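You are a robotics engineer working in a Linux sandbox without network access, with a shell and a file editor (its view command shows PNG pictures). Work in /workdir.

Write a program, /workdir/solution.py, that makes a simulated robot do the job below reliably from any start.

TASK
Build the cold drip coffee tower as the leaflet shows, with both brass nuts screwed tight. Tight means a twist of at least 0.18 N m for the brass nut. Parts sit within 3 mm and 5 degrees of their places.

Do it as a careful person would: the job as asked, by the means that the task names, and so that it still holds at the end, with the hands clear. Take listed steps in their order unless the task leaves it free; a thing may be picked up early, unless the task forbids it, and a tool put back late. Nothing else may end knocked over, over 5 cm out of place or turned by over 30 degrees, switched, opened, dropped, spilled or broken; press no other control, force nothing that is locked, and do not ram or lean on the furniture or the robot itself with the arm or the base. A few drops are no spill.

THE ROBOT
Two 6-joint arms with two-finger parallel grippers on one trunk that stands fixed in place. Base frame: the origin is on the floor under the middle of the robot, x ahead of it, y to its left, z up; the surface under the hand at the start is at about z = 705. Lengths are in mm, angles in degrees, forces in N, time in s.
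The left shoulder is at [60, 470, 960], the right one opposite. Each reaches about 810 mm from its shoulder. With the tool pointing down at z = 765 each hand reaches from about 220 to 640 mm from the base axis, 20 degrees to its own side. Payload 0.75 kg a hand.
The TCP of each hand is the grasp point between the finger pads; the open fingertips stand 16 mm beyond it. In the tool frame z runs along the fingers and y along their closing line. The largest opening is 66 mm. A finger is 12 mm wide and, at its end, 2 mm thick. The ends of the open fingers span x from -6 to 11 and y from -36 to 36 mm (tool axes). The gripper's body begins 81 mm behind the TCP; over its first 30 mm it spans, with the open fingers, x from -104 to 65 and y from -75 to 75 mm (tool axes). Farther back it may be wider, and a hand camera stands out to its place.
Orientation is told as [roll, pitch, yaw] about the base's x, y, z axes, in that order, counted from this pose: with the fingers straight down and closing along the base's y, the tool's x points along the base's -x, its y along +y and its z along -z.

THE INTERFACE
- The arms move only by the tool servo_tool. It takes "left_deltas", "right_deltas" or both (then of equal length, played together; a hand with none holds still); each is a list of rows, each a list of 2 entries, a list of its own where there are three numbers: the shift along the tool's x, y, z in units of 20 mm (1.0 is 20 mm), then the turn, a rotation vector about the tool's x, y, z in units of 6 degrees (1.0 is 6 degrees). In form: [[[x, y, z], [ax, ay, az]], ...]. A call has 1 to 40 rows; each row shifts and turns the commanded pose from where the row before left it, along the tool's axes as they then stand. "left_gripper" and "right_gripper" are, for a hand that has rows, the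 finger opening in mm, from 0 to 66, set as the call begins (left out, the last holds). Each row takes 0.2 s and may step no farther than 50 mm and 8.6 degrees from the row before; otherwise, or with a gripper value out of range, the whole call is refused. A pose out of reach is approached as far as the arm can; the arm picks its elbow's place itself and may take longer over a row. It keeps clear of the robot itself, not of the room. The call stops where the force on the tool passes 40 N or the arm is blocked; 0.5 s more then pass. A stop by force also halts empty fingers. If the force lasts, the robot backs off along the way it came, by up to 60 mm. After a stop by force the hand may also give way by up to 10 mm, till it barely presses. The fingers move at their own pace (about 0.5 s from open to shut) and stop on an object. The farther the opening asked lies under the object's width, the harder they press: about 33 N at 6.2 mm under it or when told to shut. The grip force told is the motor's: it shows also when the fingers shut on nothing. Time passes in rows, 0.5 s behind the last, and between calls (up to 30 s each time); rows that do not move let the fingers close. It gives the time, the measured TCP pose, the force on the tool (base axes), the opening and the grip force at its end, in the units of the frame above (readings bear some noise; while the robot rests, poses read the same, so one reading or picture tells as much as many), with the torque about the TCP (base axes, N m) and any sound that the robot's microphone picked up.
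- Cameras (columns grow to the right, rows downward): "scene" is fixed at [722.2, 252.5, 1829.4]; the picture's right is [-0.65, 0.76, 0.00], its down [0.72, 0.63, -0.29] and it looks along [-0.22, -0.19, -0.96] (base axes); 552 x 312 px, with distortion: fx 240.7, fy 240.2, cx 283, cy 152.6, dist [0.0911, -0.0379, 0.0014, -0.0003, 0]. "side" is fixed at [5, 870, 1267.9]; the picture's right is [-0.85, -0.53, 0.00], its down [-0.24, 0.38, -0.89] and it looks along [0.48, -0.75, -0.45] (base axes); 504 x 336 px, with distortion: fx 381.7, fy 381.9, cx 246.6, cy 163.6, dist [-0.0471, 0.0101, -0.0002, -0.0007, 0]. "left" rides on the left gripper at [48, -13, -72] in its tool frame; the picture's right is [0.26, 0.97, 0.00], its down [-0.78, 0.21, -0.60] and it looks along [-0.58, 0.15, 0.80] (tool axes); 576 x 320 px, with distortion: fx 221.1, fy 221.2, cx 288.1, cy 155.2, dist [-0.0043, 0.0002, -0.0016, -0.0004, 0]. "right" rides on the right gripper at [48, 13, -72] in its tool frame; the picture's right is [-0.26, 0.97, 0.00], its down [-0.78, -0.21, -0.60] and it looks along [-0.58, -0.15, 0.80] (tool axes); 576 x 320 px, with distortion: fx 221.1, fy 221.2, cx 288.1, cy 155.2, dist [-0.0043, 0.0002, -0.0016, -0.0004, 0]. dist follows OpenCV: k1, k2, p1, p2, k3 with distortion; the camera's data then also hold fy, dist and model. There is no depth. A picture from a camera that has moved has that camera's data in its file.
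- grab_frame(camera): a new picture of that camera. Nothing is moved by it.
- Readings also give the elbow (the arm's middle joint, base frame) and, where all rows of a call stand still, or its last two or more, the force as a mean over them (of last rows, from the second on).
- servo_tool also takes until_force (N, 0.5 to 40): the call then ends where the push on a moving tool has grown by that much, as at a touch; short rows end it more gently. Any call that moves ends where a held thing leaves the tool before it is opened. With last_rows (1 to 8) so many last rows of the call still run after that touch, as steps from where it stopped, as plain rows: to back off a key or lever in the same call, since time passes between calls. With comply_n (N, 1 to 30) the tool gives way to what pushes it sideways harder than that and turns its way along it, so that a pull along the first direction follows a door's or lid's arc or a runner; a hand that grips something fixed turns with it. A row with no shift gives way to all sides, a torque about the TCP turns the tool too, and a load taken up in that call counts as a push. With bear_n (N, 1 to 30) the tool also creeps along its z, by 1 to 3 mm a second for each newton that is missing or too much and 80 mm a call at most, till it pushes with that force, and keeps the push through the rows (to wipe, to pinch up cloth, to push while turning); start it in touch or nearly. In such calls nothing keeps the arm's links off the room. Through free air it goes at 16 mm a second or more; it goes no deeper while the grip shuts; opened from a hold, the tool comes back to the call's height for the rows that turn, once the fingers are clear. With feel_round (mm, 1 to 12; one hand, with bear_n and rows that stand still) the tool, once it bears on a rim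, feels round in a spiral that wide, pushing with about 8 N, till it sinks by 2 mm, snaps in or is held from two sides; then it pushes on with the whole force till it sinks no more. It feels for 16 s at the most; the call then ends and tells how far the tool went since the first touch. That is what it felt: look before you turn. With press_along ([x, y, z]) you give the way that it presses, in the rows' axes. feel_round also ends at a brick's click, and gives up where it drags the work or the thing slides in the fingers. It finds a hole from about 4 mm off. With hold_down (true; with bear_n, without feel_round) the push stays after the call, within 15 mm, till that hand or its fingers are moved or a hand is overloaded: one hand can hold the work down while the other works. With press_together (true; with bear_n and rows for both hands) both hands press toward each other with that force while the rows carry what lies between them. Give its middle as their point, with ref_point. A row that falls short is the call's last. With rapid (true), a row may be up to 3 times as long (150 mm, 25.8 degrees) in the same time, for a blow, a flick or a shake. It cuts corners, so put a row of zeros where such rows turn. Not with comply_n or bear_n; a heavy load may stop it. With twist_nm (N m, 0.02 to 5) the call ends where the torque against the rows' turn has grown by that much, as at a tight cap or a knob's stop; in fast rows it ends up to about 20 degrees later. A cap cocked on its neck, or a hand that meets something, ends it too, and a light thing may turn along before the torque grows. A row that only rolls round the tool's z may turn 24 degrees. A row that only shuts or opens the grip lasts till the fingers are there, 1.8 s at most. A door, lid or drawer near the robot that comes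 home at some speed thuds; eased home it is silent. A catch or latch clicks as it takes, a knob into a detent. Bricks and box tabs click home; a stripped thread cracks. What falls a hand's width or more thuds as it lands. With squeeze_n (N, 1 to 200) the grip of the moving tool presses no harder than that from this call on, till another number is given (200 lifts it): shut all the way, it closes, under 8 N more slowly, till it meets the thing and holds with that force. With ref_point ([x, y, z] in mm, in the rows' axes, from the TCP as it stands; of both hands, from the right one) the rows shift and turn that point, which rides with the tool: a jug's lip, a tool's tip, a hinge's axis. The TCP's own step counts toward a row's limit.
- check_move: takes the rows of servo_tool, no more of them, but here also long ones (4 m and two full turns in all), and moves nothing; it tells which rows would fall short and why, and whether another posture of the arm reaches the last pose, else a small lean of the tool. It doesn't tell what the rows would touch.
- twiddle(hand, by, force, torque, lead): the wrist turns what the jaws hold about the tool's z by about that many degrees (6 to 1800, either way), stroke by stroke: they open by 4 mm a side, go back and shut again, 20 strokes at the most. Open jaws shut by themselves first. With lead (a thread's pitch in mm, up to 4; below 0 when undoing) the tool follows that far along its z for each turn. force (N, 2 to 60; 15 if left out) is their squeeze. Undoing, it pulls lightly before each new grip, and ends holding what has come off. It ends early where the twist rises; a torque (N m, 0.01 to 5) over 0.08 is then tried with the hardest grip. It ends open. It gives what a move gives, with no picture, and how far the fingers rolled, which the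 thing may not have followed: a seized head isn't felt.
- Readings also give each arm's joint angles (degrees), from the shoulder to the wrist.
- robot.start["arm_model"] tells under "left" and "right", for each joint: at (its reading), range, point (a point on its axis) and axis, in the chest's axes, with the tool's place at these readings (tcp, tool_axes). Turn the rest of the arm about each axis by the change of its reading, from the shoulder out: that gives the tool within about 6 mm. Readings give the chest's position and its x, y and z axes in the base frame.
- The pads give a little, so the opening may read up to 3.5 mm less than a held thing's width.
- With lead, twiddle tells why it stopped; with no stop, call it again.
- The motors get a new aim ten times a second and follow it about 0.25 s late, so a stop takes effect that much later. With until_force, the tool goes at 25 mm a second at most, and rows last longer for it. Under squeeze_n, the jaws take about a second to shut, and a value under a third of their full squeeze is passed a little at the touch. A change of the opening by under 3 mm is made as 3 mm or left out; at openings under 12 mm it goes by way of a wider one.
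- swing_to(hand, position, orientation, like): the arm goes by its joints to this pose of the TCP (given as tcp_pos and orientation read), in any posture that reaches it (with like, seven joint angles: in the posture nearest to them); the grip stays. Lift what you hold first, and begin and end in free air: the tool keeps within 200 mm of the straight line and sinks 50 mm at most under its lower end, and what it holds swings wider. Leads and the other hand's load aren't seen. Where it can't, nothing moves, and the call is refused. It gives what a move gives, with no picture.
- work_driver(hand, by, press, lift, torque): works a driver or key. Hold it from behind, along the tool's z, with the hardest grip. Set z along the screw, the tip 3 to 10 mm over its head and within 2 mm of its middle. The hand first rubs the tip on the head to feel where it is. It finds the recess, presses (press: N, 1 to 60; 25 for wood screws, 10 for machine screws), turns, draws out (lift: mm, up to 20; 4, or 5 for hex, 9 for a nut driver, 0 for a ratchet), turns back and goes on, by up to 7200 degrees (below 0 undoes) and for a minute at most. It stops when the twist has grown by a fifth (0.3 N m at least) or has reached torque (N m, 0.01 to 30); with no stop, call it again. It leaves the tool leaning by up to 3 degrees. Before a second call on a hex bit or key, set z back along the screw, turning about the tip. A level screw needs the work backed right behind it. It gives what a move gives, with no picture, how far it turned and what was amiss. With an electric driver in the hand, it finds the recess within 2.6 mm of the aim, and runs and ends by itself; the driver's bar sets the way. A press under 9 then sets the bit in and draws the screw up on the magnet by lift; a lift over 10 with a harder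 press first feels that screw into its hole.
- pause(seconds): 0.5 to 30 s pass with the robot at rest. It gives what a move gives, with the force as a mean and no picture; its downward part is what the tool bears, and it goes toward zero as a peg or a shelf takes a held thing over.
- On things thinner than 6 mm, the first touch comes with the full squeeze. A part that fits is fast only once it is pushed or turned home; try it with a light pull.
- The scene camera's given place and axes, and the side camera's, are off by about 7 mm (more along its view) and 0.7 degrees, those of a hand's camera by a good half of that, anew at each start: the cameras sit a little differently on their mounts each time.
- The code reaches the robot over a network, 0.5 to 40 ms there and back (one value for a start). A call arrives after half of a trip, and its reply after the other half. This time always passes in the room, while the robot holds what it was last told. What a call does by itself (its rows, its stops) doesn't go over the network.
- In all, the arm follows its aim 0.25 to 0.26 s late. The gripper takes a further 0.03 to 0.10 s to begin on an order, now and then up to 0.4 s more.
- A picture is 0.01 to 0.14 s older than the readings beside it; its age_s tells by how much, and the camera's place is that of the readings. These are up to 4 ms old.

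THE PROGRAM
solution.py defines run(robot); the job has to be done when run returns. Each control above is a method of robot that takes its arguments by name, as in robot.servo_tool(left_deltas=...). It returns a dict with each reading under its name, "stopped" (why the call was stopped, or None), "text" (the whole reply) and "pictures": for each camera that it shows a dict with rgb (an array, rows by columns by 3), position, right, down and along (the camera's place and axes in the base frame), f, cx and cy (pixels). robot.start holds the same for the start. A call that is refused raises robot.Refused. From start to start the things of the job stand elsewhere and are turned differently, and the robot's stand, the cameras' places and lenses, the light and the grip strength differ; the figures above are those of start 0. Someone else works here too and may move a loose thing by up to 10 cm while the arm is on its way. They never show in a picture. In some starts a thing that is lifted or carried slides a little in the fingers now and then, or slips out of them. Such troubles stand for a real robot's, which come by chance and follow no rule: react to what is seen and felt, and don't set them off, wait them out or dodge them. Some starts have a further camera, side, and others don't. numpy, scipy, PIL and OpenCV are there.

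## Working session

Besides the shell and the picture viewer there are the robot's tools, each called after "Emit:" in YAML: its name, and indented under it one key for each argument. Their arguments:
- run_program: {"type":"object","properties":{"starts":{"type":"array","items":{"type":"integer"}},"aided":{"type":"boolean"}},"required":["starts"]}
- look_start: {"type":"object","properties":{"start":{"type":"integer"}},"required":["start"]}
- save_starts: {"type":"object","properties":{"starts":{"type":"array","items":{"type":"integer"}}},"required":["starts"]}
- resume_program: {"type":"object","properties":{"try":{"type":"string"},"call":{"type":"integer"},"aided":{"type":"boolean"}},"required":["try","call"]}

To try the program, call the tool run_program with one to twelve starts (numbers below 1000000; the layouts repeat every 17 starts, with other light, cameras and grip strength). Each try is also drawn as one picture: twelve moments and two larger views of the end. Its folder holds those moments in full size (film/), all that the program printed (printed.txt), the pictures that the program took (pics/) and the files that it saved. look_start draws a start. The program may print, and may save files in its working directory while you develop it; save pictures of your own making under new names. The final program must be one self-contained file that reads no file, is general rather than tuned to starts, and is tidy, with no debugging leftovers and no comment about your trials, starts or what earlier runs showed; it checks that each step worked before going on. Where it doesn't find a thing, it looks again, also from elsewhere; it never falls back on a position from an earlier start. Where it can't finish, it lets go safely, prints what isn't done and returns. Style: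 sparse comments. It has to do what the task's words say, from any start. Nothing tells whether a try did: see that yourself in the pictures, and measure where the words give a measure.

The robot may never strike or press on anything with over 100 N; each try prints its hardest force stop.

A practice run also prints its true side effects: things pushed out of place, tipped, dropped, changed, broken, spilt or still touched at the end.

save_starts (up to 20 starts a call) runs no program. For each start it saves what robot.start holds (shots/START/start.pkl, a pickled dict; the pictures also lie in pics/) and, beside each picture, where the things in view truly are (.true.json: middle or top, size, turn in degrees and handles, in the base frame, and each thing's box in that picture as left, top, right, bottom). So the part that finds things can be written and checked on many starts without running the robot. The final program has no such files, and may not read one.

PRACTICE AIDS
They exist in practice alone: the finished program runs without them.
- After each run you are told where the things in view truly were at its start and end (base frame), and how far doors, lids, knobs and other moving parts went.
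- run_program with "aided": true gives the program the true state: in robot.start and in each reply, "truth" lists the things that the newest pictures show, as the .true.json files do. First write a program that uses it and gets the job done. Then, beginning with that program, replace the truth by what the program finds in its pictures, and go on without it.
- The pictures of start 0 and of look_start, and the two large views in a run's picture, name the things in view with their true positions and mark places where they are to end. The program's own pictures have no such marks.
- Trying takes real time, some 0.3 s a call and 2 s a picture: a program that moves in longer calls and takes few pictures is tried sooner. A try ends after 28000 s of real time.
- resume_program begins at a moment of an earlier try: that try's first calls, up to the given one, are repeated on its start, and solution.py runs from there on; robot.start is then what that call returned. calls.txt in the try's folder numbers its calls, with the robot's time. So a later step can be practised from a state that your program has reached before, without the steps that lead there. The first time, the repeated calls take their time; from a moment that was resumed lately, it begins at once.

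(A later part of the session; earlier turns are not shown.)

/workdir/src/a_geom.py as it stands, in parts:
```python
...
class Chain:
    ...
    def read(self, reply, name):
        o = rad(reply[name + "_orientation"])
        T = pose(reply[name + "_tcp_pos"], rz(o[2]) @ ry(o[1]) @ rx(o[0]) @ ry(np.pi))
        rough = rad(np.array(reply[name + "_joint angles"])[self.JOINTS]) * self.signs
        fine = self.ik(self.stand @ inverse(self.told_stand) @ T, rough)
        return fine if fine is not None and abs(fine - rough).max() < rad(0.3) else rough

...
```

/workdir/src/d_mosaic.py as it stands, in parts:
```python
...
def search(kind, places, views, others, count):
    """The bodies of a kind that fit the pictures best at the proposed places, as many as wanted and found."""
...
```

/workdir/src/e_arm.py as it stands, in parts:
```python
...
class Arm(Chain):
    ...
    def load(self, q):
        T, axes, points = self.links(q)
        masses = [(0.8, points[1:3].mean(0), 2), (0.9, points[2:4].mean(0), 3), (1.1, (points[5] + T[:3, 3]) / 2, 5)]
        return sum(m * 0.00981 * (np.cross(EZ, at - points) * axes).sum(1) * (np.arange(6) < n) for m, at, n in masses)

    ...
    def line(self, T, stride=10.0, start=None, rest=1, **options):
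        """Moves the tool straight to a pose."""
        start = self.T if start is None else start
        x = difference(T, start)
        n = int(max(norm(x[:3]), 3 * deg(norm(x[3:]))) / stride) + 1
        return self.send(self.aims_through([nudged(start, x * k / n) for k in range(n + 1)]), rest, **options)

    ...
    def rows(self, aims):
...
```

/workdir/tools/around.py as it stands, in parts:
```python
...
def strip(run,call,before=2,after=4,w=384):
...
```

View /workdir/v/a.png

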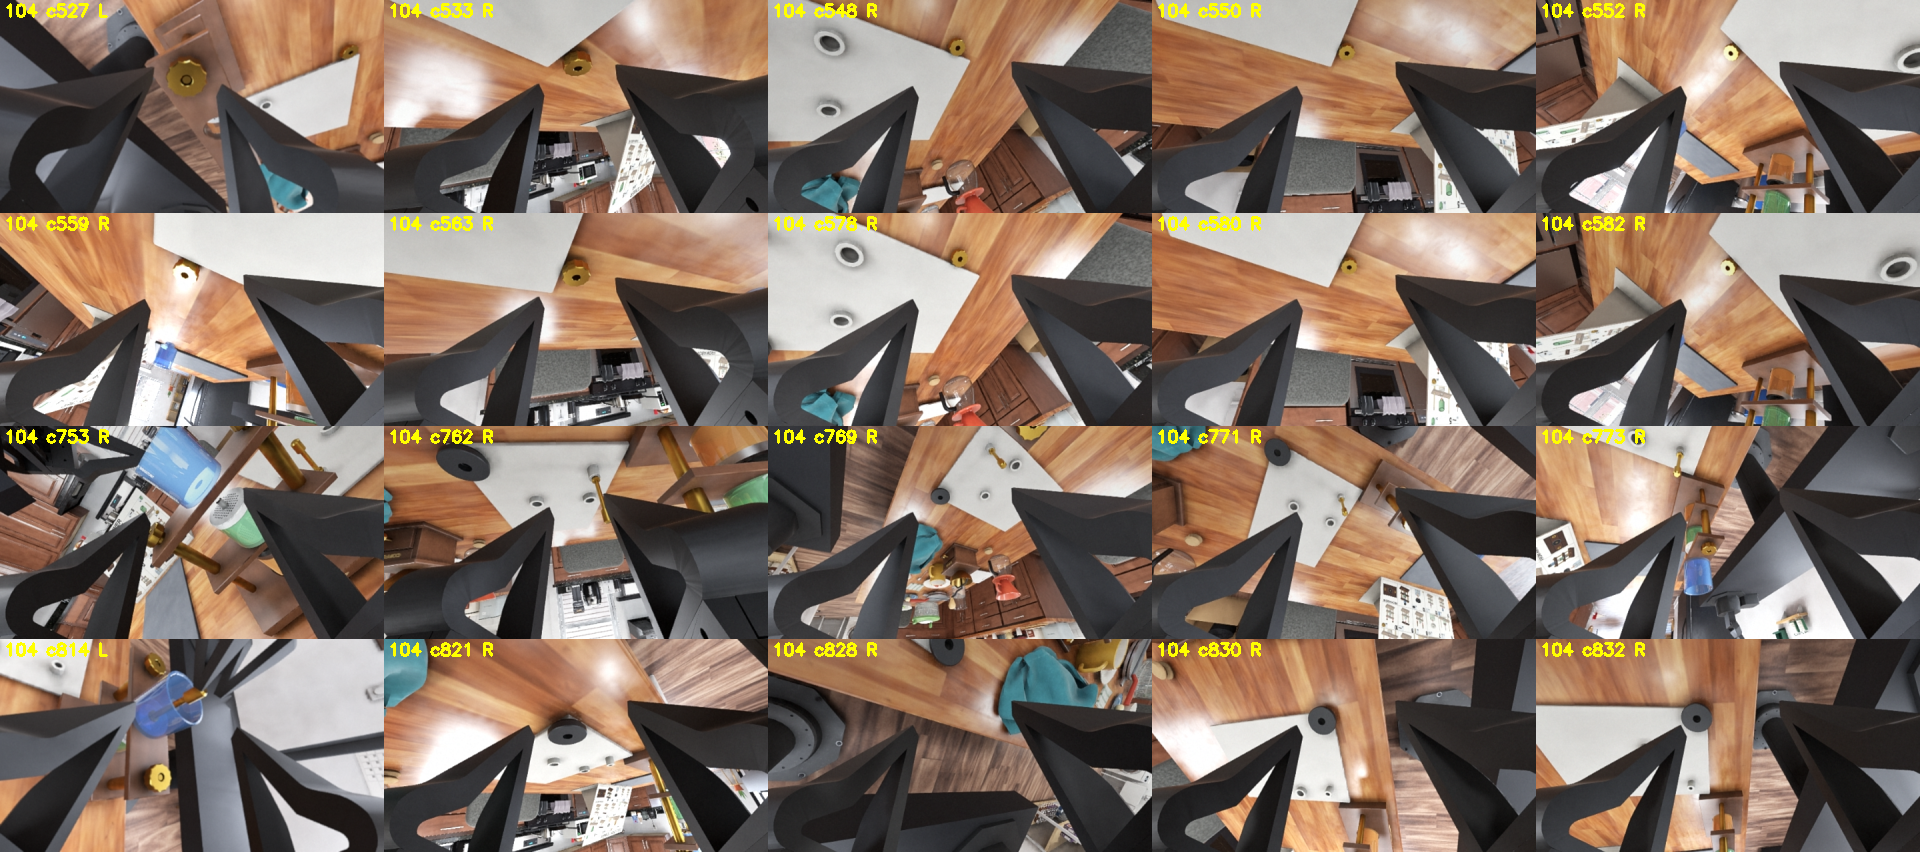

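View /workdir/v/b.png

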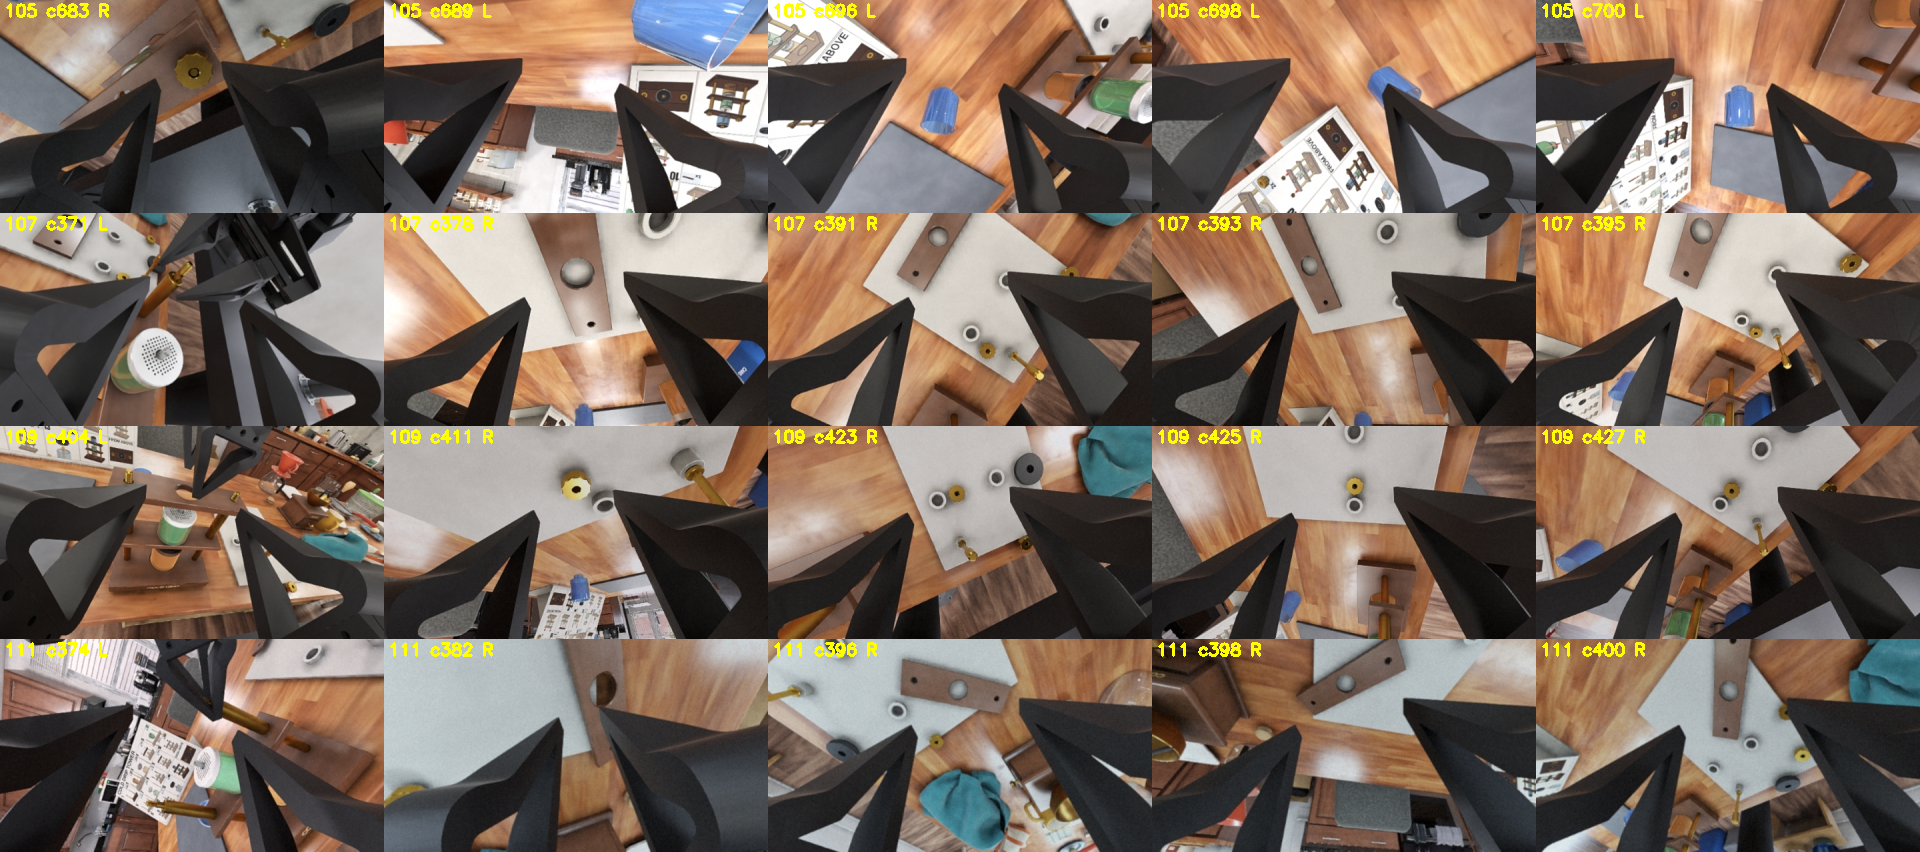

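```bash
cd /workdir && rm -f v/*.png && ls runs/039_start104/film && python - <<'EOF'
import cv2,glob,numpy as np
F=sorted(glob.glob('runs/039_start104/film/*.png'))
ims=[]
for k in (0,2,4,6,7,8,9,11):
    im=cv2.imread(F[k]);h,w=im.shape[:2]
    c=im[int(.1*h):int(.68*h),int(.5*w):int(.88*w)]
    c=cv2.resize(c,None,fx=2.2,fy=2.2,interpolation=cv2.INTER_CUBIC)
    for x in range(0,c.shape[1],50): cv2.line(c,(x,0),(x,c.shape[0]),(0,255,0),1)
    for y in range(0,c.shape[0],50): cv2.line(c,(0,y),(c.shape[1],y),(0,255,0),1)
    cv2.putText(c,F[k].split('/')[-1],(4,16),0,.6,(0,255,255),2);ims.append(c)
print(h,w)
cv2.imwrite('v/a.png',np.vstack([np.hstack(ims[:4]),np.hstack(ims[4:])]))
EOF
```

```text
00_0s.png
01_38s.png
02_81s.png
03_162s.png
04_237s.png
05_338s.png
06_543s.png
07_752s.png
08_980s.png
09_1154s.png
10_1368s.png
11_1582s.png
400 640
```

View /workdir/v/a.png

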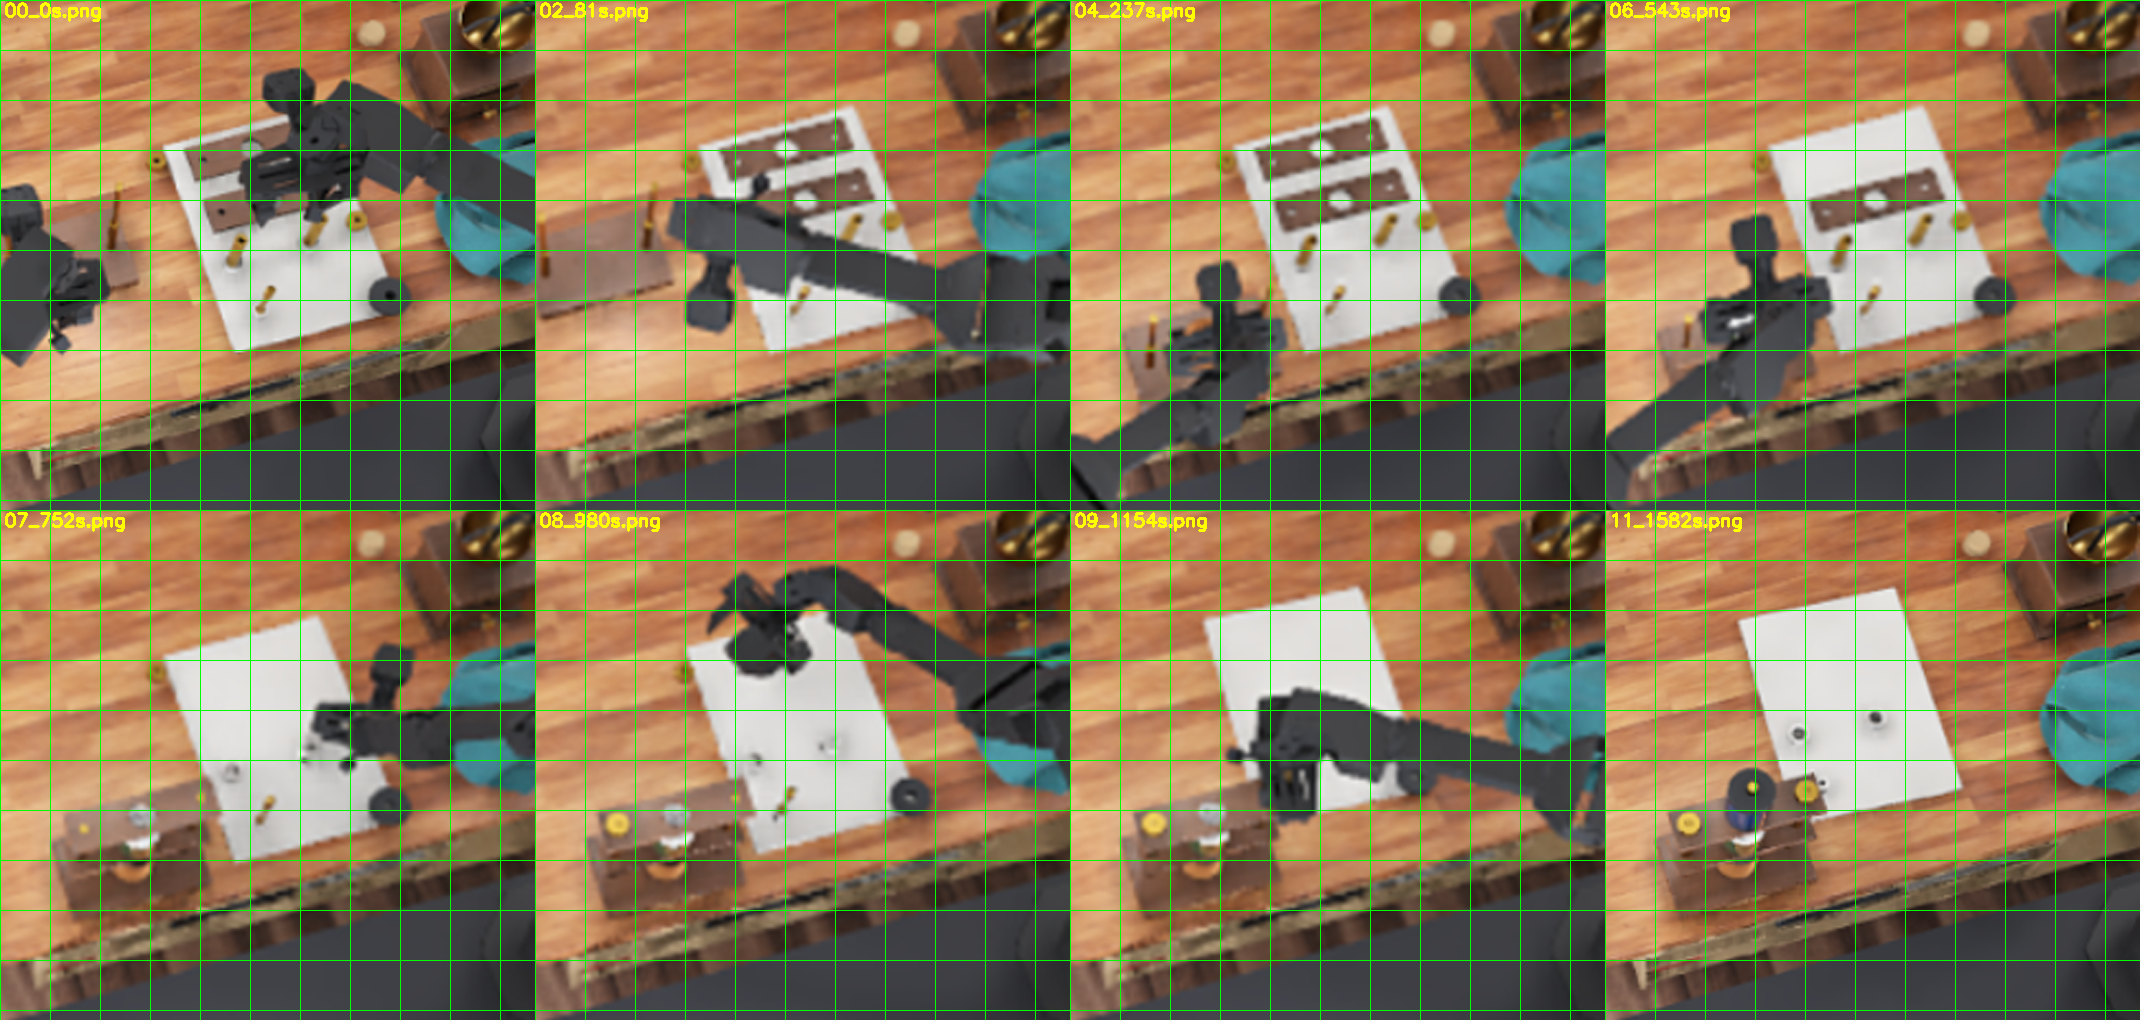

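```bash
cd /workdir && cat src/e_arm.py src/f_room.py
```

```text
# ---------------------------------------------------------------- moving an arm

STILL = [[0.0, 0.0, 0.0], [0.0, 0.0, 0.0]]
OPEN = 66.0


class Arm(Chain):
    """An arm that is steered in true poses, with its joints' sag and friction made up for."""

    def __init__(self, robot, name, arms):
        super().__init__(robot.start, name)
        self.robot, self.name, self.arms = robot, name, arms
        self.side = 1 if name == "left" else -1
        self.aim, self.way = None, np.ones(6)
        self.held, self.hold, self.style = None, None, None
        self.learnt = np.zeros((2, 6))
        self.note(robot.start)

    def note(self, reply):
        self.told = self.read(reply, self.name)
        self.opening = float(reply[self.name + "_opening"])

    def call(self, control, **options):
        try:
            reply = getattr(self.robot, control)(**options)
        except self.robot.Refused as refusal:
            raise Trouble(f"the {self.name} arm refused a move: {refusal}")
        for arm in self.arms:
            arm.note(reply)
        return reply

    @property
    def q(self):
        return self.told + self.offsets

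    @property
    def T(self):
        return self.fk(self.q)

    @property
    def parking(self):
        return self.ik(self.hand_pose(*PARK))

    @property
    def parked(self):
        return abs(self.parking - self.q).max() < rad(5)

    def lag(self, q, way):
        """How far the joints stay from their command when they last moved that way."""
        load = self.load(q)
        friction = rad([0.33, 0.3, 0.35, 0.25, 0.15, 0.5] + abs(load) * [0, 0.06, 0.04, 0, 0, 0])
        learnt = self.learnt[0] * (1 - way) / 2 + self.learnt[1] * (1 + way) / 2
        return rad(load * [0, 0.125, 0.13, 0.45, 0.4, 0]) - friction * way + learnt

    def load(self, q):
        T, axes, points = self.links(q)
        masses = [(0.8, points[1:3].mean(0), 2), (0.9, points[2:4].mean(0), 3), (1.1, (points[5] + T[:3, 3]) / 2, 5)]
        return sum(m * 0.00981 * (np.cross(EZ, at - points) * axes).sum(1) * (np.arange(6) < n) for m, at, n in masses)

    def reach(self, T):
        q = self.ik(T)
        if q is None:
            raise Trouble(f"a pose is out of the {self.name} arm's reach")
        return q

    def learn(self, T, gain=0.6):
        """Takes what the arm misses a pose by into the lag, little of the restless height; gives that miss."""
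        error = difference(self.T, T)[:3]
        miss = self.q - self.reach(shifted(T, 0.4 * error[2] * EZ))
        if abs(miss).max() < rad(2.5):
            self.learnt[(self.way > 0).astype(int), np.arange(6)] += gain * miss
            self.learnt = self.learnt.clip(-rad(1.2), rad(1.2))
        return error

    def aims_through(self, poses, bias=0.0):
        postures, aims = [self.reach(T) for T in poses], []
        for a, b in zip(postures, postures[1:]):
            self.way = np.where(abs(b - a) > rad(0.1) / len(poses), np.sign(b - a), self.way)
            aims.append(self.command(b + bias, self.way))
        return aims

    def advance(self, step, stride=4.0):
        """Shifts the tool on from where it stands, keeping the joints' present lead."""
        T, n = self.T, int(norm(step) / stride) + 1
        bias = self.reach(self.aim) - self.reach(self.command(self.q, self.way))
        return self.send(self.aims_through([shifted(T, step * k / n) for k in range(n + 1)], bias), 1)

    def line(self, T, stride=10.0, start=None, rest=1, **options):
        """Moves the tool straight to a pose."""
        start = self.T if start is None else start
        x = difference(T, start)
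        n = int(max(norm(x[:3]), 3 * deg(norm(x[3:]))) / stride) + 1
        return self.send(self.aims_through([nudged(start, x * k / n) for k in range(n + 1)]), rest, **options)

    def glide(self, T, last=14.0):
        """Moves straight to a pose and corrects the lag shortly before it."""
        x = difference(T, self.T)
        near = nudged(T, -x * min(0.6, last / norm(x[:3])))
        self.line(near, 12)
        self.learn(near, 0.8)
        return self.line(T, 6, near)

    def sink(self, T, within=0.6, tries=4):
        """Comes down on a pose, every joint moving as it will go on, till the readings agree."""
        way = np.where(np.linalg.solve(self.jacobian(self.reach(T)), np.r_[-EZ, 0, 0, 0]) < 0, -1.0, 1.0)
        back = -rad([0.9, 1.5, 1.6, 1.2, 1.0, 1.6]) * way
        for attempt in range(tries):
            self.way = way
            self.send([self.command(self.reach(shifted(T, up * EZ)) + back * (k < 2), way)
                       for k, up in enumerate((14, 14, 14, 8.5, 4, 0))], 1)
            error = self.learn(T, 0.45 if attempt else 0.8)
            say("      sink", error)  # DEV
            if norm(error[:2]) < within * (1 + 0.2 * attempt) and abs(error[2]) < 4:
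                break

    def stir(self, T, radii):
        """Circles round a pose, once for each radius, and ends on it."""
        ring = [shifted(T, r * rz(a)[:, 0]) for r in radii for a in np.arange(8) * np.pi / 4]
        return self.send(self.aims_through([T] + ring + [T]), 1)

    def roll(self, angle, rest=0):
        """Turns the last joint alone; gives the twist that the tool then exerts."""
        n = int(abs(deg(angle)) / 23.9) + 1
        rows = [[[0, 0, 0], [0, 0, deg(angle) / n / 6]]] * n
        self.way[5], self.aim = np.sign(angle), self.aim @ pose(R=rz(angle))
        return -self.T[:3, 2] @ self.play(rows + [STILL] * rest)[self.name + "_wrist_torque"]

    def relax(self):
        self.send([self.command(self.q, np.zeros(6))], 1)

    def command(self, q, way):
        return self.fk(q - self.offsets - self.lag(q, way))

    def as_told(self, q):
        """The pose that holds this posture, as the robot itself reckons it."""
        return self.told_stand @ inverse(self.stand) @ self.command(q, np.zeros(6))

    def anchor(self):
        """Sets the commanded pose anew, to hold the arm where it is."""
        q = self.told - self.lag(self.q, np.zeros(6))
        self.aim, T = self.fk(q), self.as_told(self.q)
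        R = T[:3, :3] @ ry(np.pi)
        turns = deg([np.arctan2(R[2, 1], R[2, 2]), -np.arcsin(R[2, 0]), np.arctan2(R[1, 0], R[0, 0])])
        self.call("swing_to", hand=self.name, position=T[:3, 3].tolist(), orientation=turns.tolist(),
                  like=np.insert(deg(q) * self.signs, 2, 0).tolist())

    def astray(self):
        """Whether the arm stands farther from its command than sag and friction explain."""
        q = self.ik(self.aim)
        return q is None or abs(wrap(self.told - q - self.lag(self.q, self.way))).max() > rad(2.5)

    def rows(self, aims):
        rows = []
        for aim in aims:
            x = difference(aim, self.aim)
            n = int(max(norm(x[:3]) / 48, deg(norm(x[3:])) / 8.4)) + 1
            for _ in range(n):
                back = self.aim[:3, :3].T
                rows.append([(back @ x[:3] / n / 20).tolist(), (back @ deg(x[3:]) / n / 6).tolist()])
                self.aim = nudged(self.aim, x / n)
        return rows

    def play(self, rows, **options):
        for k in range(0, len(rows), 40):
            reply = self.call("servo_tool", **{self.name + "_deltas": rows[k:k + 40]}, **options)
            if reply["stopped"]:
                self.anchor()
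                raise Trouble(f"the {self.name} arm was stopped: {reply['stopped']}")
        return reply

    def send(self, aims, rest=0, **options):
        return self.play(self.rows(aims) + [STILL] * rest, **options)

    def follow(self, path, rest=1):
        """Goes through these postures, resting a moment at each."""
        aims, a, stride = [], self.q, 32.0 if self.held is None else 24.0
        for b in path:
            self.way = np.where(abs(b - a) > rad(0.05), np.sign(b - a), self.way)
            steps = np.linspace(a, b, 9)
            moves = np.array([difference(self.fk(v), self.fk(u)) for u, v in zip(steps, steps[1:])])
            n = int(8 * max(norm(moves[:, :3], axis=1).max() / stride, deg(norm(moves[:, 3:], axis=1)).max() / 7.5)) + 1
            aims += [self.command(a + (b - a) * min(k / n, 1), self.way) for k in range(1, n + 2)]
            a = b
        return self.send(aims, rest - 1)

    def grip(self, opening, rest=3, **options):
        return self.send([], rest, **{self.name + "_gripper": float(opening)}, **options)

    def look(self):
        picture = self.robot.grab_frame(camera=self.name)["pictures"][self.name]
        return View(picture, self, self.told.copy(), self.opening)

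    def hand_pose(self, x, y, z, heading, lean, roll=0):
        """A pose given for the right arm, mirrored for the left."""
        flip = -self.side
        return pose((x, y * flip, z), rz(rad(heading) * flip) @ rx(rad(roll) * flip) @ ry(rad(180 - lean)))


PARK = (260, -520, 1010, 0, 0)
SURVEY = [(220, -210, 990, 10, -5, -5), (410, -130, 1040, -10, -20, 5), (440, -50, 1010, -40, -5, 10),
          (420, -100, 1010, -70, -30, 20), (440, -510, 1010, -170, -35, 0), (450, -420, 1040, -20, -30, 20),
          (230, -210, 1010, 90, -25, -10), (400, -110, 1010, 140, -35, 15), (470, -520, 1040, 90, -10, 10),
          (450, -470, 1040, 170, -35, 20), (410, -520, 990, 110, -20, -10), (260, -560, 990, 10, -10, 20)]


# ---------------------------------------------------------------- keeping clear

PINCH = np.array([3.0, 0.0, 9.0])


def carried(T, balls):
    return np.c_[apply(T, balls[:, :3]), balls[:, 3]]


def finger_balls():
    balls = []
    for z in (14, 10, 5, -1, -8, -16, -26, -37, -49, -61, -72):
        back = 16 - z
        r, wide = min(1.5 + 0.14 * back, 10), min(5.5 + 0.35 * back, 28 if z > -55 else 21)
        balls += [(3.5 - 0.04 * back + x, min(0.11 * back, 6) + r, z, r) for x in np.linspace(r - wide, wide - r, 3)]
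    return np.array(balls)


FINGER = finger_balls()
PALM = np.vstack([filled(-18, 18, -77, 77, -99, -73, 9), filled(-39, 12, -17, 17, -135, -87, 12),
                  filled(-58, -36, -14, 14, -137, -115, 10),
                  carried(pose((-79, 0, -117), ry(rad(27))), filled(-23, 23, -23, 23, -13, 13, 9)),
                  [(-6, 0, z, 38) for z in (-160, -180, -200)]])
LENS = np.vstack([filled(41, 67, -12, 12, -94, -69, 9), filled(17, 45, -6, 6, -92, -81, 6)])


def hand_balls(opening, side):
    """The gripper in its tool frame, the fingers first."""
    finger = FINGER + [0, opening / 2, 0, 0]
    return np.vstack([finger, finger * [1, -1, 1, 1], LENS - [0, 14 * side, 0, 0], PALM])


def hand_solids(arm):
    """The gripper as bodies that hide things."""
    boxes = [((-20, 20), (-78, 78), (-100, -72)), ((-104, 32), (-38, 38), (-200, -95)),
             ((17, 68), (-14 - 14 * arm.side, 14 - 14 * arm.side), (-95, -68))]
    pieces = finger_pieces(arm.opening) + [np.array(list(itertools.product(*box)), float) for box in boxes]
    return [Body("hand", arm.T, Hull(corners)) for corners in pieces]


def arm_balls(arm, q, hand):
    """The hand's balls and the arm's links in the room."""
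    T, _, joints = arm.links(q)
    links = np.vstack([np.linspace(joints[3], joints[2], 9)[1:], np.linspace(joints[2], joints[1], 5)[1:3]])
    return np.vstack([carried(T, hand), np.c_[links, np.full(len(links), 42.0)]])


def gaps(balls, bodies, far=60.0, floor=TABLE):
    """The room between each ball and the bodies or the floor, up to far."""
    flat = balls.reshape(-1, 4)
    least = flat[:, 2] - floor
    for body in bodies:
        near = np.flatnonzero(((flat[:, :3] - body.middle) ** 2).sum(1) < (body.shape.radius + far + flat[:, 3]) ** 2)
        least[near] = np.minimum(least[near], body.shape.distance(apply(inverse(body.T), flat[near, :3])))
    return np.minimum(least - flat[:, 3], far).reshape(balls.shape[:-1])


def apart(a, b):
    """The least gap between two sets of balls."""
    return (cdist(a[:, :3], b[:, :3]) - a[:, 3:] - b[:, 3]).min()


# The robot's own platform and the feet of its shoulders.
TRUNK = [Body("trunk", pose((-35, 0, 600)), Shape(plates=[(215, 600, 0, 230, [])])),
         Body("trunk", pose((60, 0, 830), rz(np.pi / 2)), Shape([(0, 116, 0, 80, y) for y in (-470, 470)]))]


class Clutter:
    """Whatever stands on the table besides the known things, carved out of the air by the pictures.

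    Things as brown as the table escape that, so away from the known things the table counts as crowded.
    """

    STEP = 10.0

    def __init__(self, views, things):
        plan, heights = PLAN[::4, ::4], TABLE + self.STEP * np.arange(32)
        cells = np.stack(np.broadcast_arrays(plan[..., :1], plan[..., 1:], heights), -1)
        clear, shown = np.zeros((2, *cells.shape[:3]))
        for view in views:
            tint = tones(cv2.GaussianBlur(view.smooth, (0, 0), 1.2)) - view.chain.wood
            known = np.uint8((abs(tint[..., 1:]) < [0.15, 0.2]).all(2) & (tint[..., 0] > -0.45))
            for body in things:
                view.paint(known, apply(body.T, body.shape.corners), 1)
            uv, depth = view.project(cells)
            sees = view.sees(uv) & (depth > 60)
            u, v = uv[sees].round().astype(int).T
            shown += sees
            clear[sees] += cv2.dilate(known, np.ones((3, 3)))[v, u]
        solid = (clear <= 0.2 * shown) & (shown > 0) & (shown[..., :1] > 2)
        self.front = min(b.middle[0] for b in things) + 30
        solid &= cells[..., 0] > self.front
        tops = np.uint8(np.cumprod(solid[..., 1:], axis=2).sum(2))
        for step, size in ((cv2.MORPH_OPEN, 3), (cv2.MORPH_CLOSE, 9), (cv2.MORPH_OPEN, 7)):
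            tops = cv2.morphologyEx(tops, step, np.ones((size, size)))
        self.plan, self.tops, self.levels = plan, tops, np.arange(len(heights))
        self.corner, self.middle, self.radius = cells[0, 0, 0], cells.mean((0, 1, 2)), 2000
        self.allowance = 0.0
        self.fence(things)

    def covers(self, places):
        at = np.moveaxis((places - self.corner[:2]) / self.STEP, -1, 0)
        return map_coordinates(self.tops, at.reshape(2, -1), order=0).reshape(at.shape[1:]) > 0

    def fence(self, things):
        crowded = (beyond(things, self.plan) > 100) & (self.plan[..., 0] > self.front)
        tops = np.maximum(self.tops, 22 * crowded)
        self.field = distance_transform_edt(self.levels >= tops[..., None], self.STEP)

    def distance(self, points):
        at = (points - self.corner) / self.STEP
        inside = np.clip(at, 0, np.array(self.field.shape) - 1)
        gap = np.hypot(map_coordinates(self.field, inside.T, order=1), self.STEP * norm(at - inside, axis=1))
        return gap + self.allowance
```

```bash
cd /workdir && grep -n '"board"\|"nut"' src/b_shapes.py; python - <<'EOF'
import json,cv2,numpy as np,glob
p=json.load(open('/workdir/runs/039_start104/pics/000_scene.json'));print(p)
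im=cv2.imread('/workdir/runs/039_start104/pics/000_scene.png');print(im.shape)
F=sorted(glob.glob('/workdir/runs/039_start104/film/*.png'))
a=cv2.imread(F[0]);rows=np.flatnonzero(a[:,300:].mean((1,2))>8);print(rows[0],rows[-1])
s=640/im.shape[1];top=(400-im.shape[0]*s)/2
K=np.array([[p['f'],0,p['cx']],[0,p['fy'],p['cy']],[0,0,1]])
def back(px,py):
    u,v=(px/2.2+320)/s,(py/2.2+40-top)/s
    n=cv2.undistortPoints(np.array([[[u,v]]],float),K,np.array(p['dist']))[0,0]
    d=n[0]*np.array(p['right'])+n[1]*np.array(p['down'])+np.array(p['along']);o=np.array(p['position'])
    return (o+d*(714-o[2])/d[2])[:2]
for name,C in (('752',[(165,147),(318,107),(390,315),(236,350)]),('980',[(151,137),(376,308),(222,342)]),('end',[(134,109),(292,79),(356,278)])):
    P=np.array([back(*c) for c in C]);print(name,P.round().tolist(),'centre',((P[0]+P[2 if name!='980' else 1])/2).round())
EOF
grep -n "nut plan" -A8 runs/034_start70/printed.txt | grep -v sink | head -50
```

```text
159:    "nut": Shape([(4.2, 8.3, 0, 5), (4.2, 14, 5, 16)]),
163:    "board": Shape(plates=[(122.5, 170, 0, 9, [])]),
{'position': [-56.3, 231.0, 2153.5], 'right': [-0.2838, -0.9589, 0.0], 'down': [-0.9068, 0.2684, -0.325], 'along': [0.3117, -0.0922, -0.9457], 'f': 420.2, 'cx': 283.0, 'cy': 152.6, 'fy': 419.4, 'dist': [0.0911, -0.0379, 0.0014, -0.0003, 0], 'model': 'radial', 'age_s': 0.038}
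(312, 552, 3)
19 380
752 [[656.0, -211.0], [654.0, -455.0], [309.0, -428.0], [321.0, -202.0]] centre [ 483. -320.]
980 [[678.0, -197.0], [325.0, -413.0], [338.0, -187.0]] centre [ 502. -305.]
end [[732.0, -187.0], [711.0, -435.0], [376.0, -404.0]] centre [ 554. -296.]
200: 396   nut plan 12.37 right [ 463.19 -376.46  721.27] 0.0 [-1.37  0.79 21.35] 28.0
201- 400     refit nut [ 1.08 -1.04 -0.7 ] 0.58 68
202- 402     at grasp [-0.43  0.16  0.56] 0.0
203- 403     opening 28.4
204- 409     measured 0.64 0.6 147 [0.33 0.36 0.27]
205- 409     palm room 60.0
208- 413     measured 0.64 0.61 148 [0.27 0.3  0.2 ]
--
282: 520   nut plan 6.5 right [ 639.33 -132.47  711.49] 0.0 [-1.35 -2.34 21.09] 35.0
283- 526     refit nut [ 0.78  1.48 -0.81] 0.61 72
284- 532     at grasp [ 0.16 -0.33  1.54] 0.0
285- 533     opening 28.1
286- 539     measured 0.65 0.58 139 [0.28 0.37 0.2 ]
287- 539     palm room 60.0
```

```bash
cd /workdir && for d in runs/03[234]_*; do python - "$d" <<'EOF'
import sys,re
L=open(sys.argv[1]+'/printed.txt').read().split('\n')
for i,l in enumerate(L):
    m=re.search(r'(\w+) plan (-?[\d.]+)',l)
    if m and float(m.group(2))<7:
        g=next((x for x in L[i+1:i+8] if 'at grasp' in x),'')
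        print(sys.argv[1][5:],l.strip()[:150],'|',g.strip(), '| DETOUR' if 'detour' in L[i+1] else '')
EOF
done; grep -h -i "trouble" runs/03[234]_*/printed.txt | sed 's/^[^a-zA-Z]*//' | cut -c1-110 | sort | uniq -c | sort -rn | head -20
```

```text
032_start43 138   shelf plan 5.77 right [ 582.17 -333.83  716.38] 3.89 [21.39  0.   18.38] 10.0 | 146     at grasp [-0.16 -0.    0.12] 0.0 
032_start43 348   shelf plan -99 None [ 717.05 -377.1   716.96] 11.27 None None | 354     at grasp [-0.58 -0.48 -0.59] 0.0 | DETOUR
032_start44 370   shelf plan 6.78 right [ 534.58 -224.23  717.79] 4.64 [ 2.2   0.   18.23] 5.0 | 376     at grasp [1.26 0.75 0.52] 0.0 
032_start49 487   sleeve plan 3.79 right [ 355.52 -225.86  722.76] 89.57 [-6.08  1.63 67.1 ] 60.0 | 494     at grasp [-0.18 -1.03  0.69] 4.0 
033_start65 551   nut plan 4.28 right [ 244.62 -296.17  722.02] 0.0 [-3.81 -6.6  17.65] 35.0 | 557     at grasp [-0.24 -0.35  0.22] 0.0 
034_start70 357   shelf plan 6.78 right [ 618.73 -273.54  716.86] 3.09 [ 1.39  0.   18.38] 10.0 | 367     at grasp [-0.18  0.3   0.41] 0.0 
034_start70 520   nut plan 6.5 right [ 639.33 -132.47  711.49] 0.0 [-1.35 -2.34 21.09] 35.0 | 532     at grasp [ 0.16 -0.33  1.54] 0.0 
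034_start71 169   shelf plan 4.38 right [ 497.64 -299.96  719.23] 0.0 [21.39  0.   18.38] 10.0 | 177     at grasp [-0.04 -0.79  0.19] 0.0 
034_start76 353   shelf plan 6.48 right [ 558.51 -251.02  717.65] 4.08 [ 1.39  0.   18.38] 10.0 | 361     at grasp [ 0.12 -0.07  0.59] 0.0 
034_start77 149   shelf plan 5.81 right [ 582.66 -334.88  717.52] 3.68 [21.39  0.   18.38] 10.0 | 159     at grasp [-0.    0.39 -0.34] 0.0 
034_start77 362   shelf plan -99 None [ 718.59 -378.18  717.53] 10.82 None None | 370     at grasp [ 0.37 -0.54  1.54] 0.0 | DETOUR
034_start77 388   shelf plan -99 None [ 731.39 -377.05  715.15] 8.85 None None | 400     at grasp [ 2.9  -0.77  5.2 ] 0.0 | DETOUR
034_start77 418   shelf plan -99 None [ 731.25 -376.98  714.94] 8.48 None None | 428     at grasp [1.48 0.31 4.58] 0.0 | DETOUR
034_start78 163   shelf plan 5.59 right [ 534.7  -224.8   718.68] 4.15 [21.39  0.   18.38] 10.0 | 173     at grasp [0.62 0.02 1.18] 0.0 
034_start78 232   cup plan -6.07 left [624.   591.33 731.98] 89.52 [-9.  0. 51.] 90.0 | 244     at grasp [-0.7  -0.55  0.29] 0.0 | DETOUR
      2 run_path>.Trouble: the tower is not to be seen
      2 raise Trouble("the tower is not to be seen")
      1 TROUBLE call 924 t 1559: the tank is nowhere to be seen @ recover > regain > find_again
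      1 TROUBLE call 90 t 196: the left arm was stopped: stopped in row 7 (left hand): the held thing left the tool; t
      1 TROUBLE call 850 t 1421: the left arm was stopped: stopped in row 7 (left hand): the held thing left the tool;
      1 TROUBLE call 820 t 1400: the right arm was stopped: stopped in row 7 (right hand): the held thing left the too
      1 TROUBLE call 773 t 1239: the lid is not where it was @ install > lay > fetch > pick
      1 TROUBLE call 754 t 1273: the left arm was stopped: stopped in row 4 (left hand): the held thing left the tool;
      1 TROUBLE call 739 t 1273: the lid is not where it was @ install > lay > fetch > pick
      1 TROUBLE call 659 t 1302: the tower is not to be seen @ recover > resight
      1 TROUBLE call 648 t 1276: the tower is not to be seen @ recover > resight
      1 TROUBLE call 637 t 1250: the tower is not to be seen @ recover > resight
      1 TROUBLE call 626 t 1224: the tower is not to be seen @ recover > resight
      1 TROUBLE call 615 t 1197: the tower is not to be seen @ recover > resight
      1 TROUBLE call 604 t 1170: the tower is not to be seen @ recover > resight
      1 TROUBLE call 602 t 1057: the nut or the tower is not to be seen @ install > lay > lower > gauge
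      1 TROUBLE call 593 t 1144: the tower is not to be seen @ recover > resight
      1 TROUBLE call 577 t 1108: the right arm was stopped: stopped in row 4 (right hand): the held thing left the too
      1 TROUBLE call 554 t 984: the right arm was stopped: stopped in row 6 (right hand): the held thing left the tool
      1 TROUBLE call 532 t 1029: the shelf is not where it was @ install > lay > fetch > pick
```

```bash
cd /workdir && cat dev/rec.py dev/full.py; ls dev
```

```text
import sys, pickle, time as _time, traceback, os, io, glob
np.set_printoptions(precision=2, suppress=True, linewidth=220)
class Recorder:
    def __init__(s, robot, n=0):
        s.robot, s.start, s.Refused, s.n = robot, robot.start, robot.Refused, n
        s.f = open('log.pkl', 'wb'); pickle.dump(robot.start, s.f); s.last = robot.start; s.truth = robot.start.get('truth', []); s.t = robot.start['time']
    def __getattr__(s, name):
        if name.startswith('__'): raise AttributeError(name)
        def f(**k):
            s.n += 1
            try: r = getattr(s.robot, name)(**k)
            except s.Refused as e:
                pickle.dump((name, k, str(e)), s.f); raise
            pickle.dump((name, k, {a:b for a,b in r.items() if a!='pictures'}), s.f); s.f.flush(); s.last = r
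            if r.get('stopped'): print('  STOP', s.n, r['stopped'], '|', r['text'][-200:].replace('\n',' '), flush=True)
            elif any(w in r.get('text','').lower() for w in ('sound','heard','thud','click','crack')): print('  SOUND', s.n, [l for l in r['text'].split('\n') if any(w in l.lower() for w in ('sound','heard','thud','click','crack'))], flush=True)
            if 'truth' in r: s.truth = r['truth']
            if 'time' in r: s.t = r['time']
            return r
        return f
KIND={'amber jar':'jar','jar strainer':'strainer','grounds cup':'cup','stemmed filter':'filter','drip spreader':'spreader','water tank':'tank','needle valve':'valve','tank lid':'lid','tower shelf':'shelf','brass sleeve':'sleeve','brass nut':'nut','drip tower base':'base','glassware board':'board','tower parts board':'board'}
def true_body(t):
    k=KIND[t['name']];return Body(k,pose([t['centre'][0],t['centre'][1],t['centre'][2]-t['size'][2]/2 if k!='board' else 705],rz(rad(t['yaw']))))
class _P(pickle.Pickler):
    def persistent_id(s,o):
        if isinstance(o,type) and globals().get(o.__name__) is o: return ('c',o.__name__)
        if isinstance(o,Recorder): return ('r',)
        if isinstance(o,Shape):
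            for k,v in SHAPES.items():
                if v is o: return ('s',k)
class _U(pickle.Unpickler):
    def persistent_load(s,p):
        return globals().get(p[1]) if p[0]=='c' else s.robot if p[0]=='r' else SHAPES[p[1]]
def _get(v): return {k:x for k,x in v.__dict__.items() if k not in('smooth','ridges')}
def _set(v,d): v.__dict__.update(d);v.ridges=None;v.smooth=cv2.GaussianBlur(v.rgb.astype(np.float32),(0,0),0.5)
View.__getstate__=_get;View.__setstate__=_set
def dump(o,name):
    with open(name,'wb') as f:_P(f).dump(o)
def load(name,robot=None):
    with open(name,'rb') as f:
        u=_U(f);u.robot=robot;return u.load()
KEPT=[];ROBOT=[None]
def say(*a):
    print(f'{ROBOT[0].n:4d}' if ROBOT[0] else '',*[round(float(x),2) if isinstance(x,(float,np.floating)) else x for x in a],flush=True)
def keep(views,bodies,others):
    if not ROBOT[0]: return
    vs=[copy.copy(v) for v in views]
    for v in vs: c=v.chain;v.chain=Chain.__new__(Chain);v.chain.__dict__.update({k:x for k,x in c.__dict__.items() if k not in('arms','robot','held')})
    dump((ROBOT[0].n,vs,[Body(b.kind,b.T) for b in bodies],[Body(b.kind,b.T,b.shape) for b in others if b not in bodies]),f'kept{ROBOT[0].n:04d}.pkl')
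def troubled(cell,t):
    print(f'!! TROUBLE call {ROBOT[0].n} t {ROBOT[0].t:.0f}: {t} @',' > '.join(f.name for f in traceback.extract_tb(t.__traceback__)[1:]),flush=True)
    if not isinstance(t,Trouble): traceback.print_exception(t,file=sys.stdout)
    cell.n=ROBOT[0].n;dump(cell,f'ck_trouble{cell.n}.pkl')
def checkpoint(cell,name):
    cell.n=ROBOT[0].n;dump(cell,f'ck_{name}.pkl');print(f'== checkpoint {name} call {cell.n} t {ROBOT[0].t:.0f} cpu {_time.process_time():.0f}',flush=True)
def resume(robot,file):
    robot=ROBOT[0]=Recorder(robot);cell=load(glob.glob('/workdir/'+file)[0],robot);robot.n=getattr(cell,'n',0)
    for k,v in dict(tried=[],goal=None,setbacks=0).items(): cell.__dict__.setdefault(k,v)
    cell.fixtures=list(TRUNK)+[f for f in cell.fixtures if f.kind in('clutter','socket')]
    for a in cell.arms: a.note(robot.start)
    for a in cell.arms: a.anchor()
    return cell
def seed(cell,TR):
    cell.things=[true_body(t) for t in TR]
    for b,t in zip(cell.things,TR):
        vs=sorted([v for v in cell.views if v.sees(v.project(b.middle[None])[0])[0]],key=lambda v:norm(v.T[:3,3]-b.middle))[:12]
        for _ in(0,1):fit([freedom([b],(4,4,1.5 if t['tilt'] else .3),(10,10,1) if t['tilt'] else (.1,.1,1))],vs,cell.things)
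    cell.tower=[b for b in cell.things if b.kind=='base'];cell.level()
def quiet(): print('\n'+' '*2000)
def run(robot):
    robot=ROBOT[0]=Recorder(robot);cell=Builder(robot)
    try: cell.build();print('DONE',robot.t)
    except MISHAPS as t: traceback.print_exc(file=sys.stdout);cell.give_up();print('GAVE UP',t)
    except Exception: traceback.print_exc(file=sys.stdout)
    quiet()
c1.py
full.py
p1.py
p2.py
p3.py
p4.py
p5.py
probe_lib.py
q1.py
q2.py
q3.py
q4.py
q5.py
q6.py
q7.py
q8.py
q9.py
r1.py
rec.py
s1.py
stress.py
stub.py
```

```bash
cd /workdir && rm -f v/*.png && python - <<'EOF'
import cv2,glob,numpy as np
ims=[]
for d in sorted(glob.glob('runs/039_*')):
    F=sorted(glob.glob(d+'/film/*.png'))
    a,b=[cv2.imread(F[k])[19:381] for k in (2,11)]
    g=lambda x:cv2.cvtColor(x,cv2.COLOR_BGR2GRAY)
    im=np.dstack([g(b),g(b),g(a)])
    cv2.putText(im,d[-3:],(4,20),0,.7,(0,255,255),2);ims.append(im)
ims+= [ims[0]*0]*2
cv2.imwrite('v/a.png',np.vstack([np.hstack(ims[k:k+3]) for k in range(0,12,3)]))
EOF
```

```text
(no output)
```

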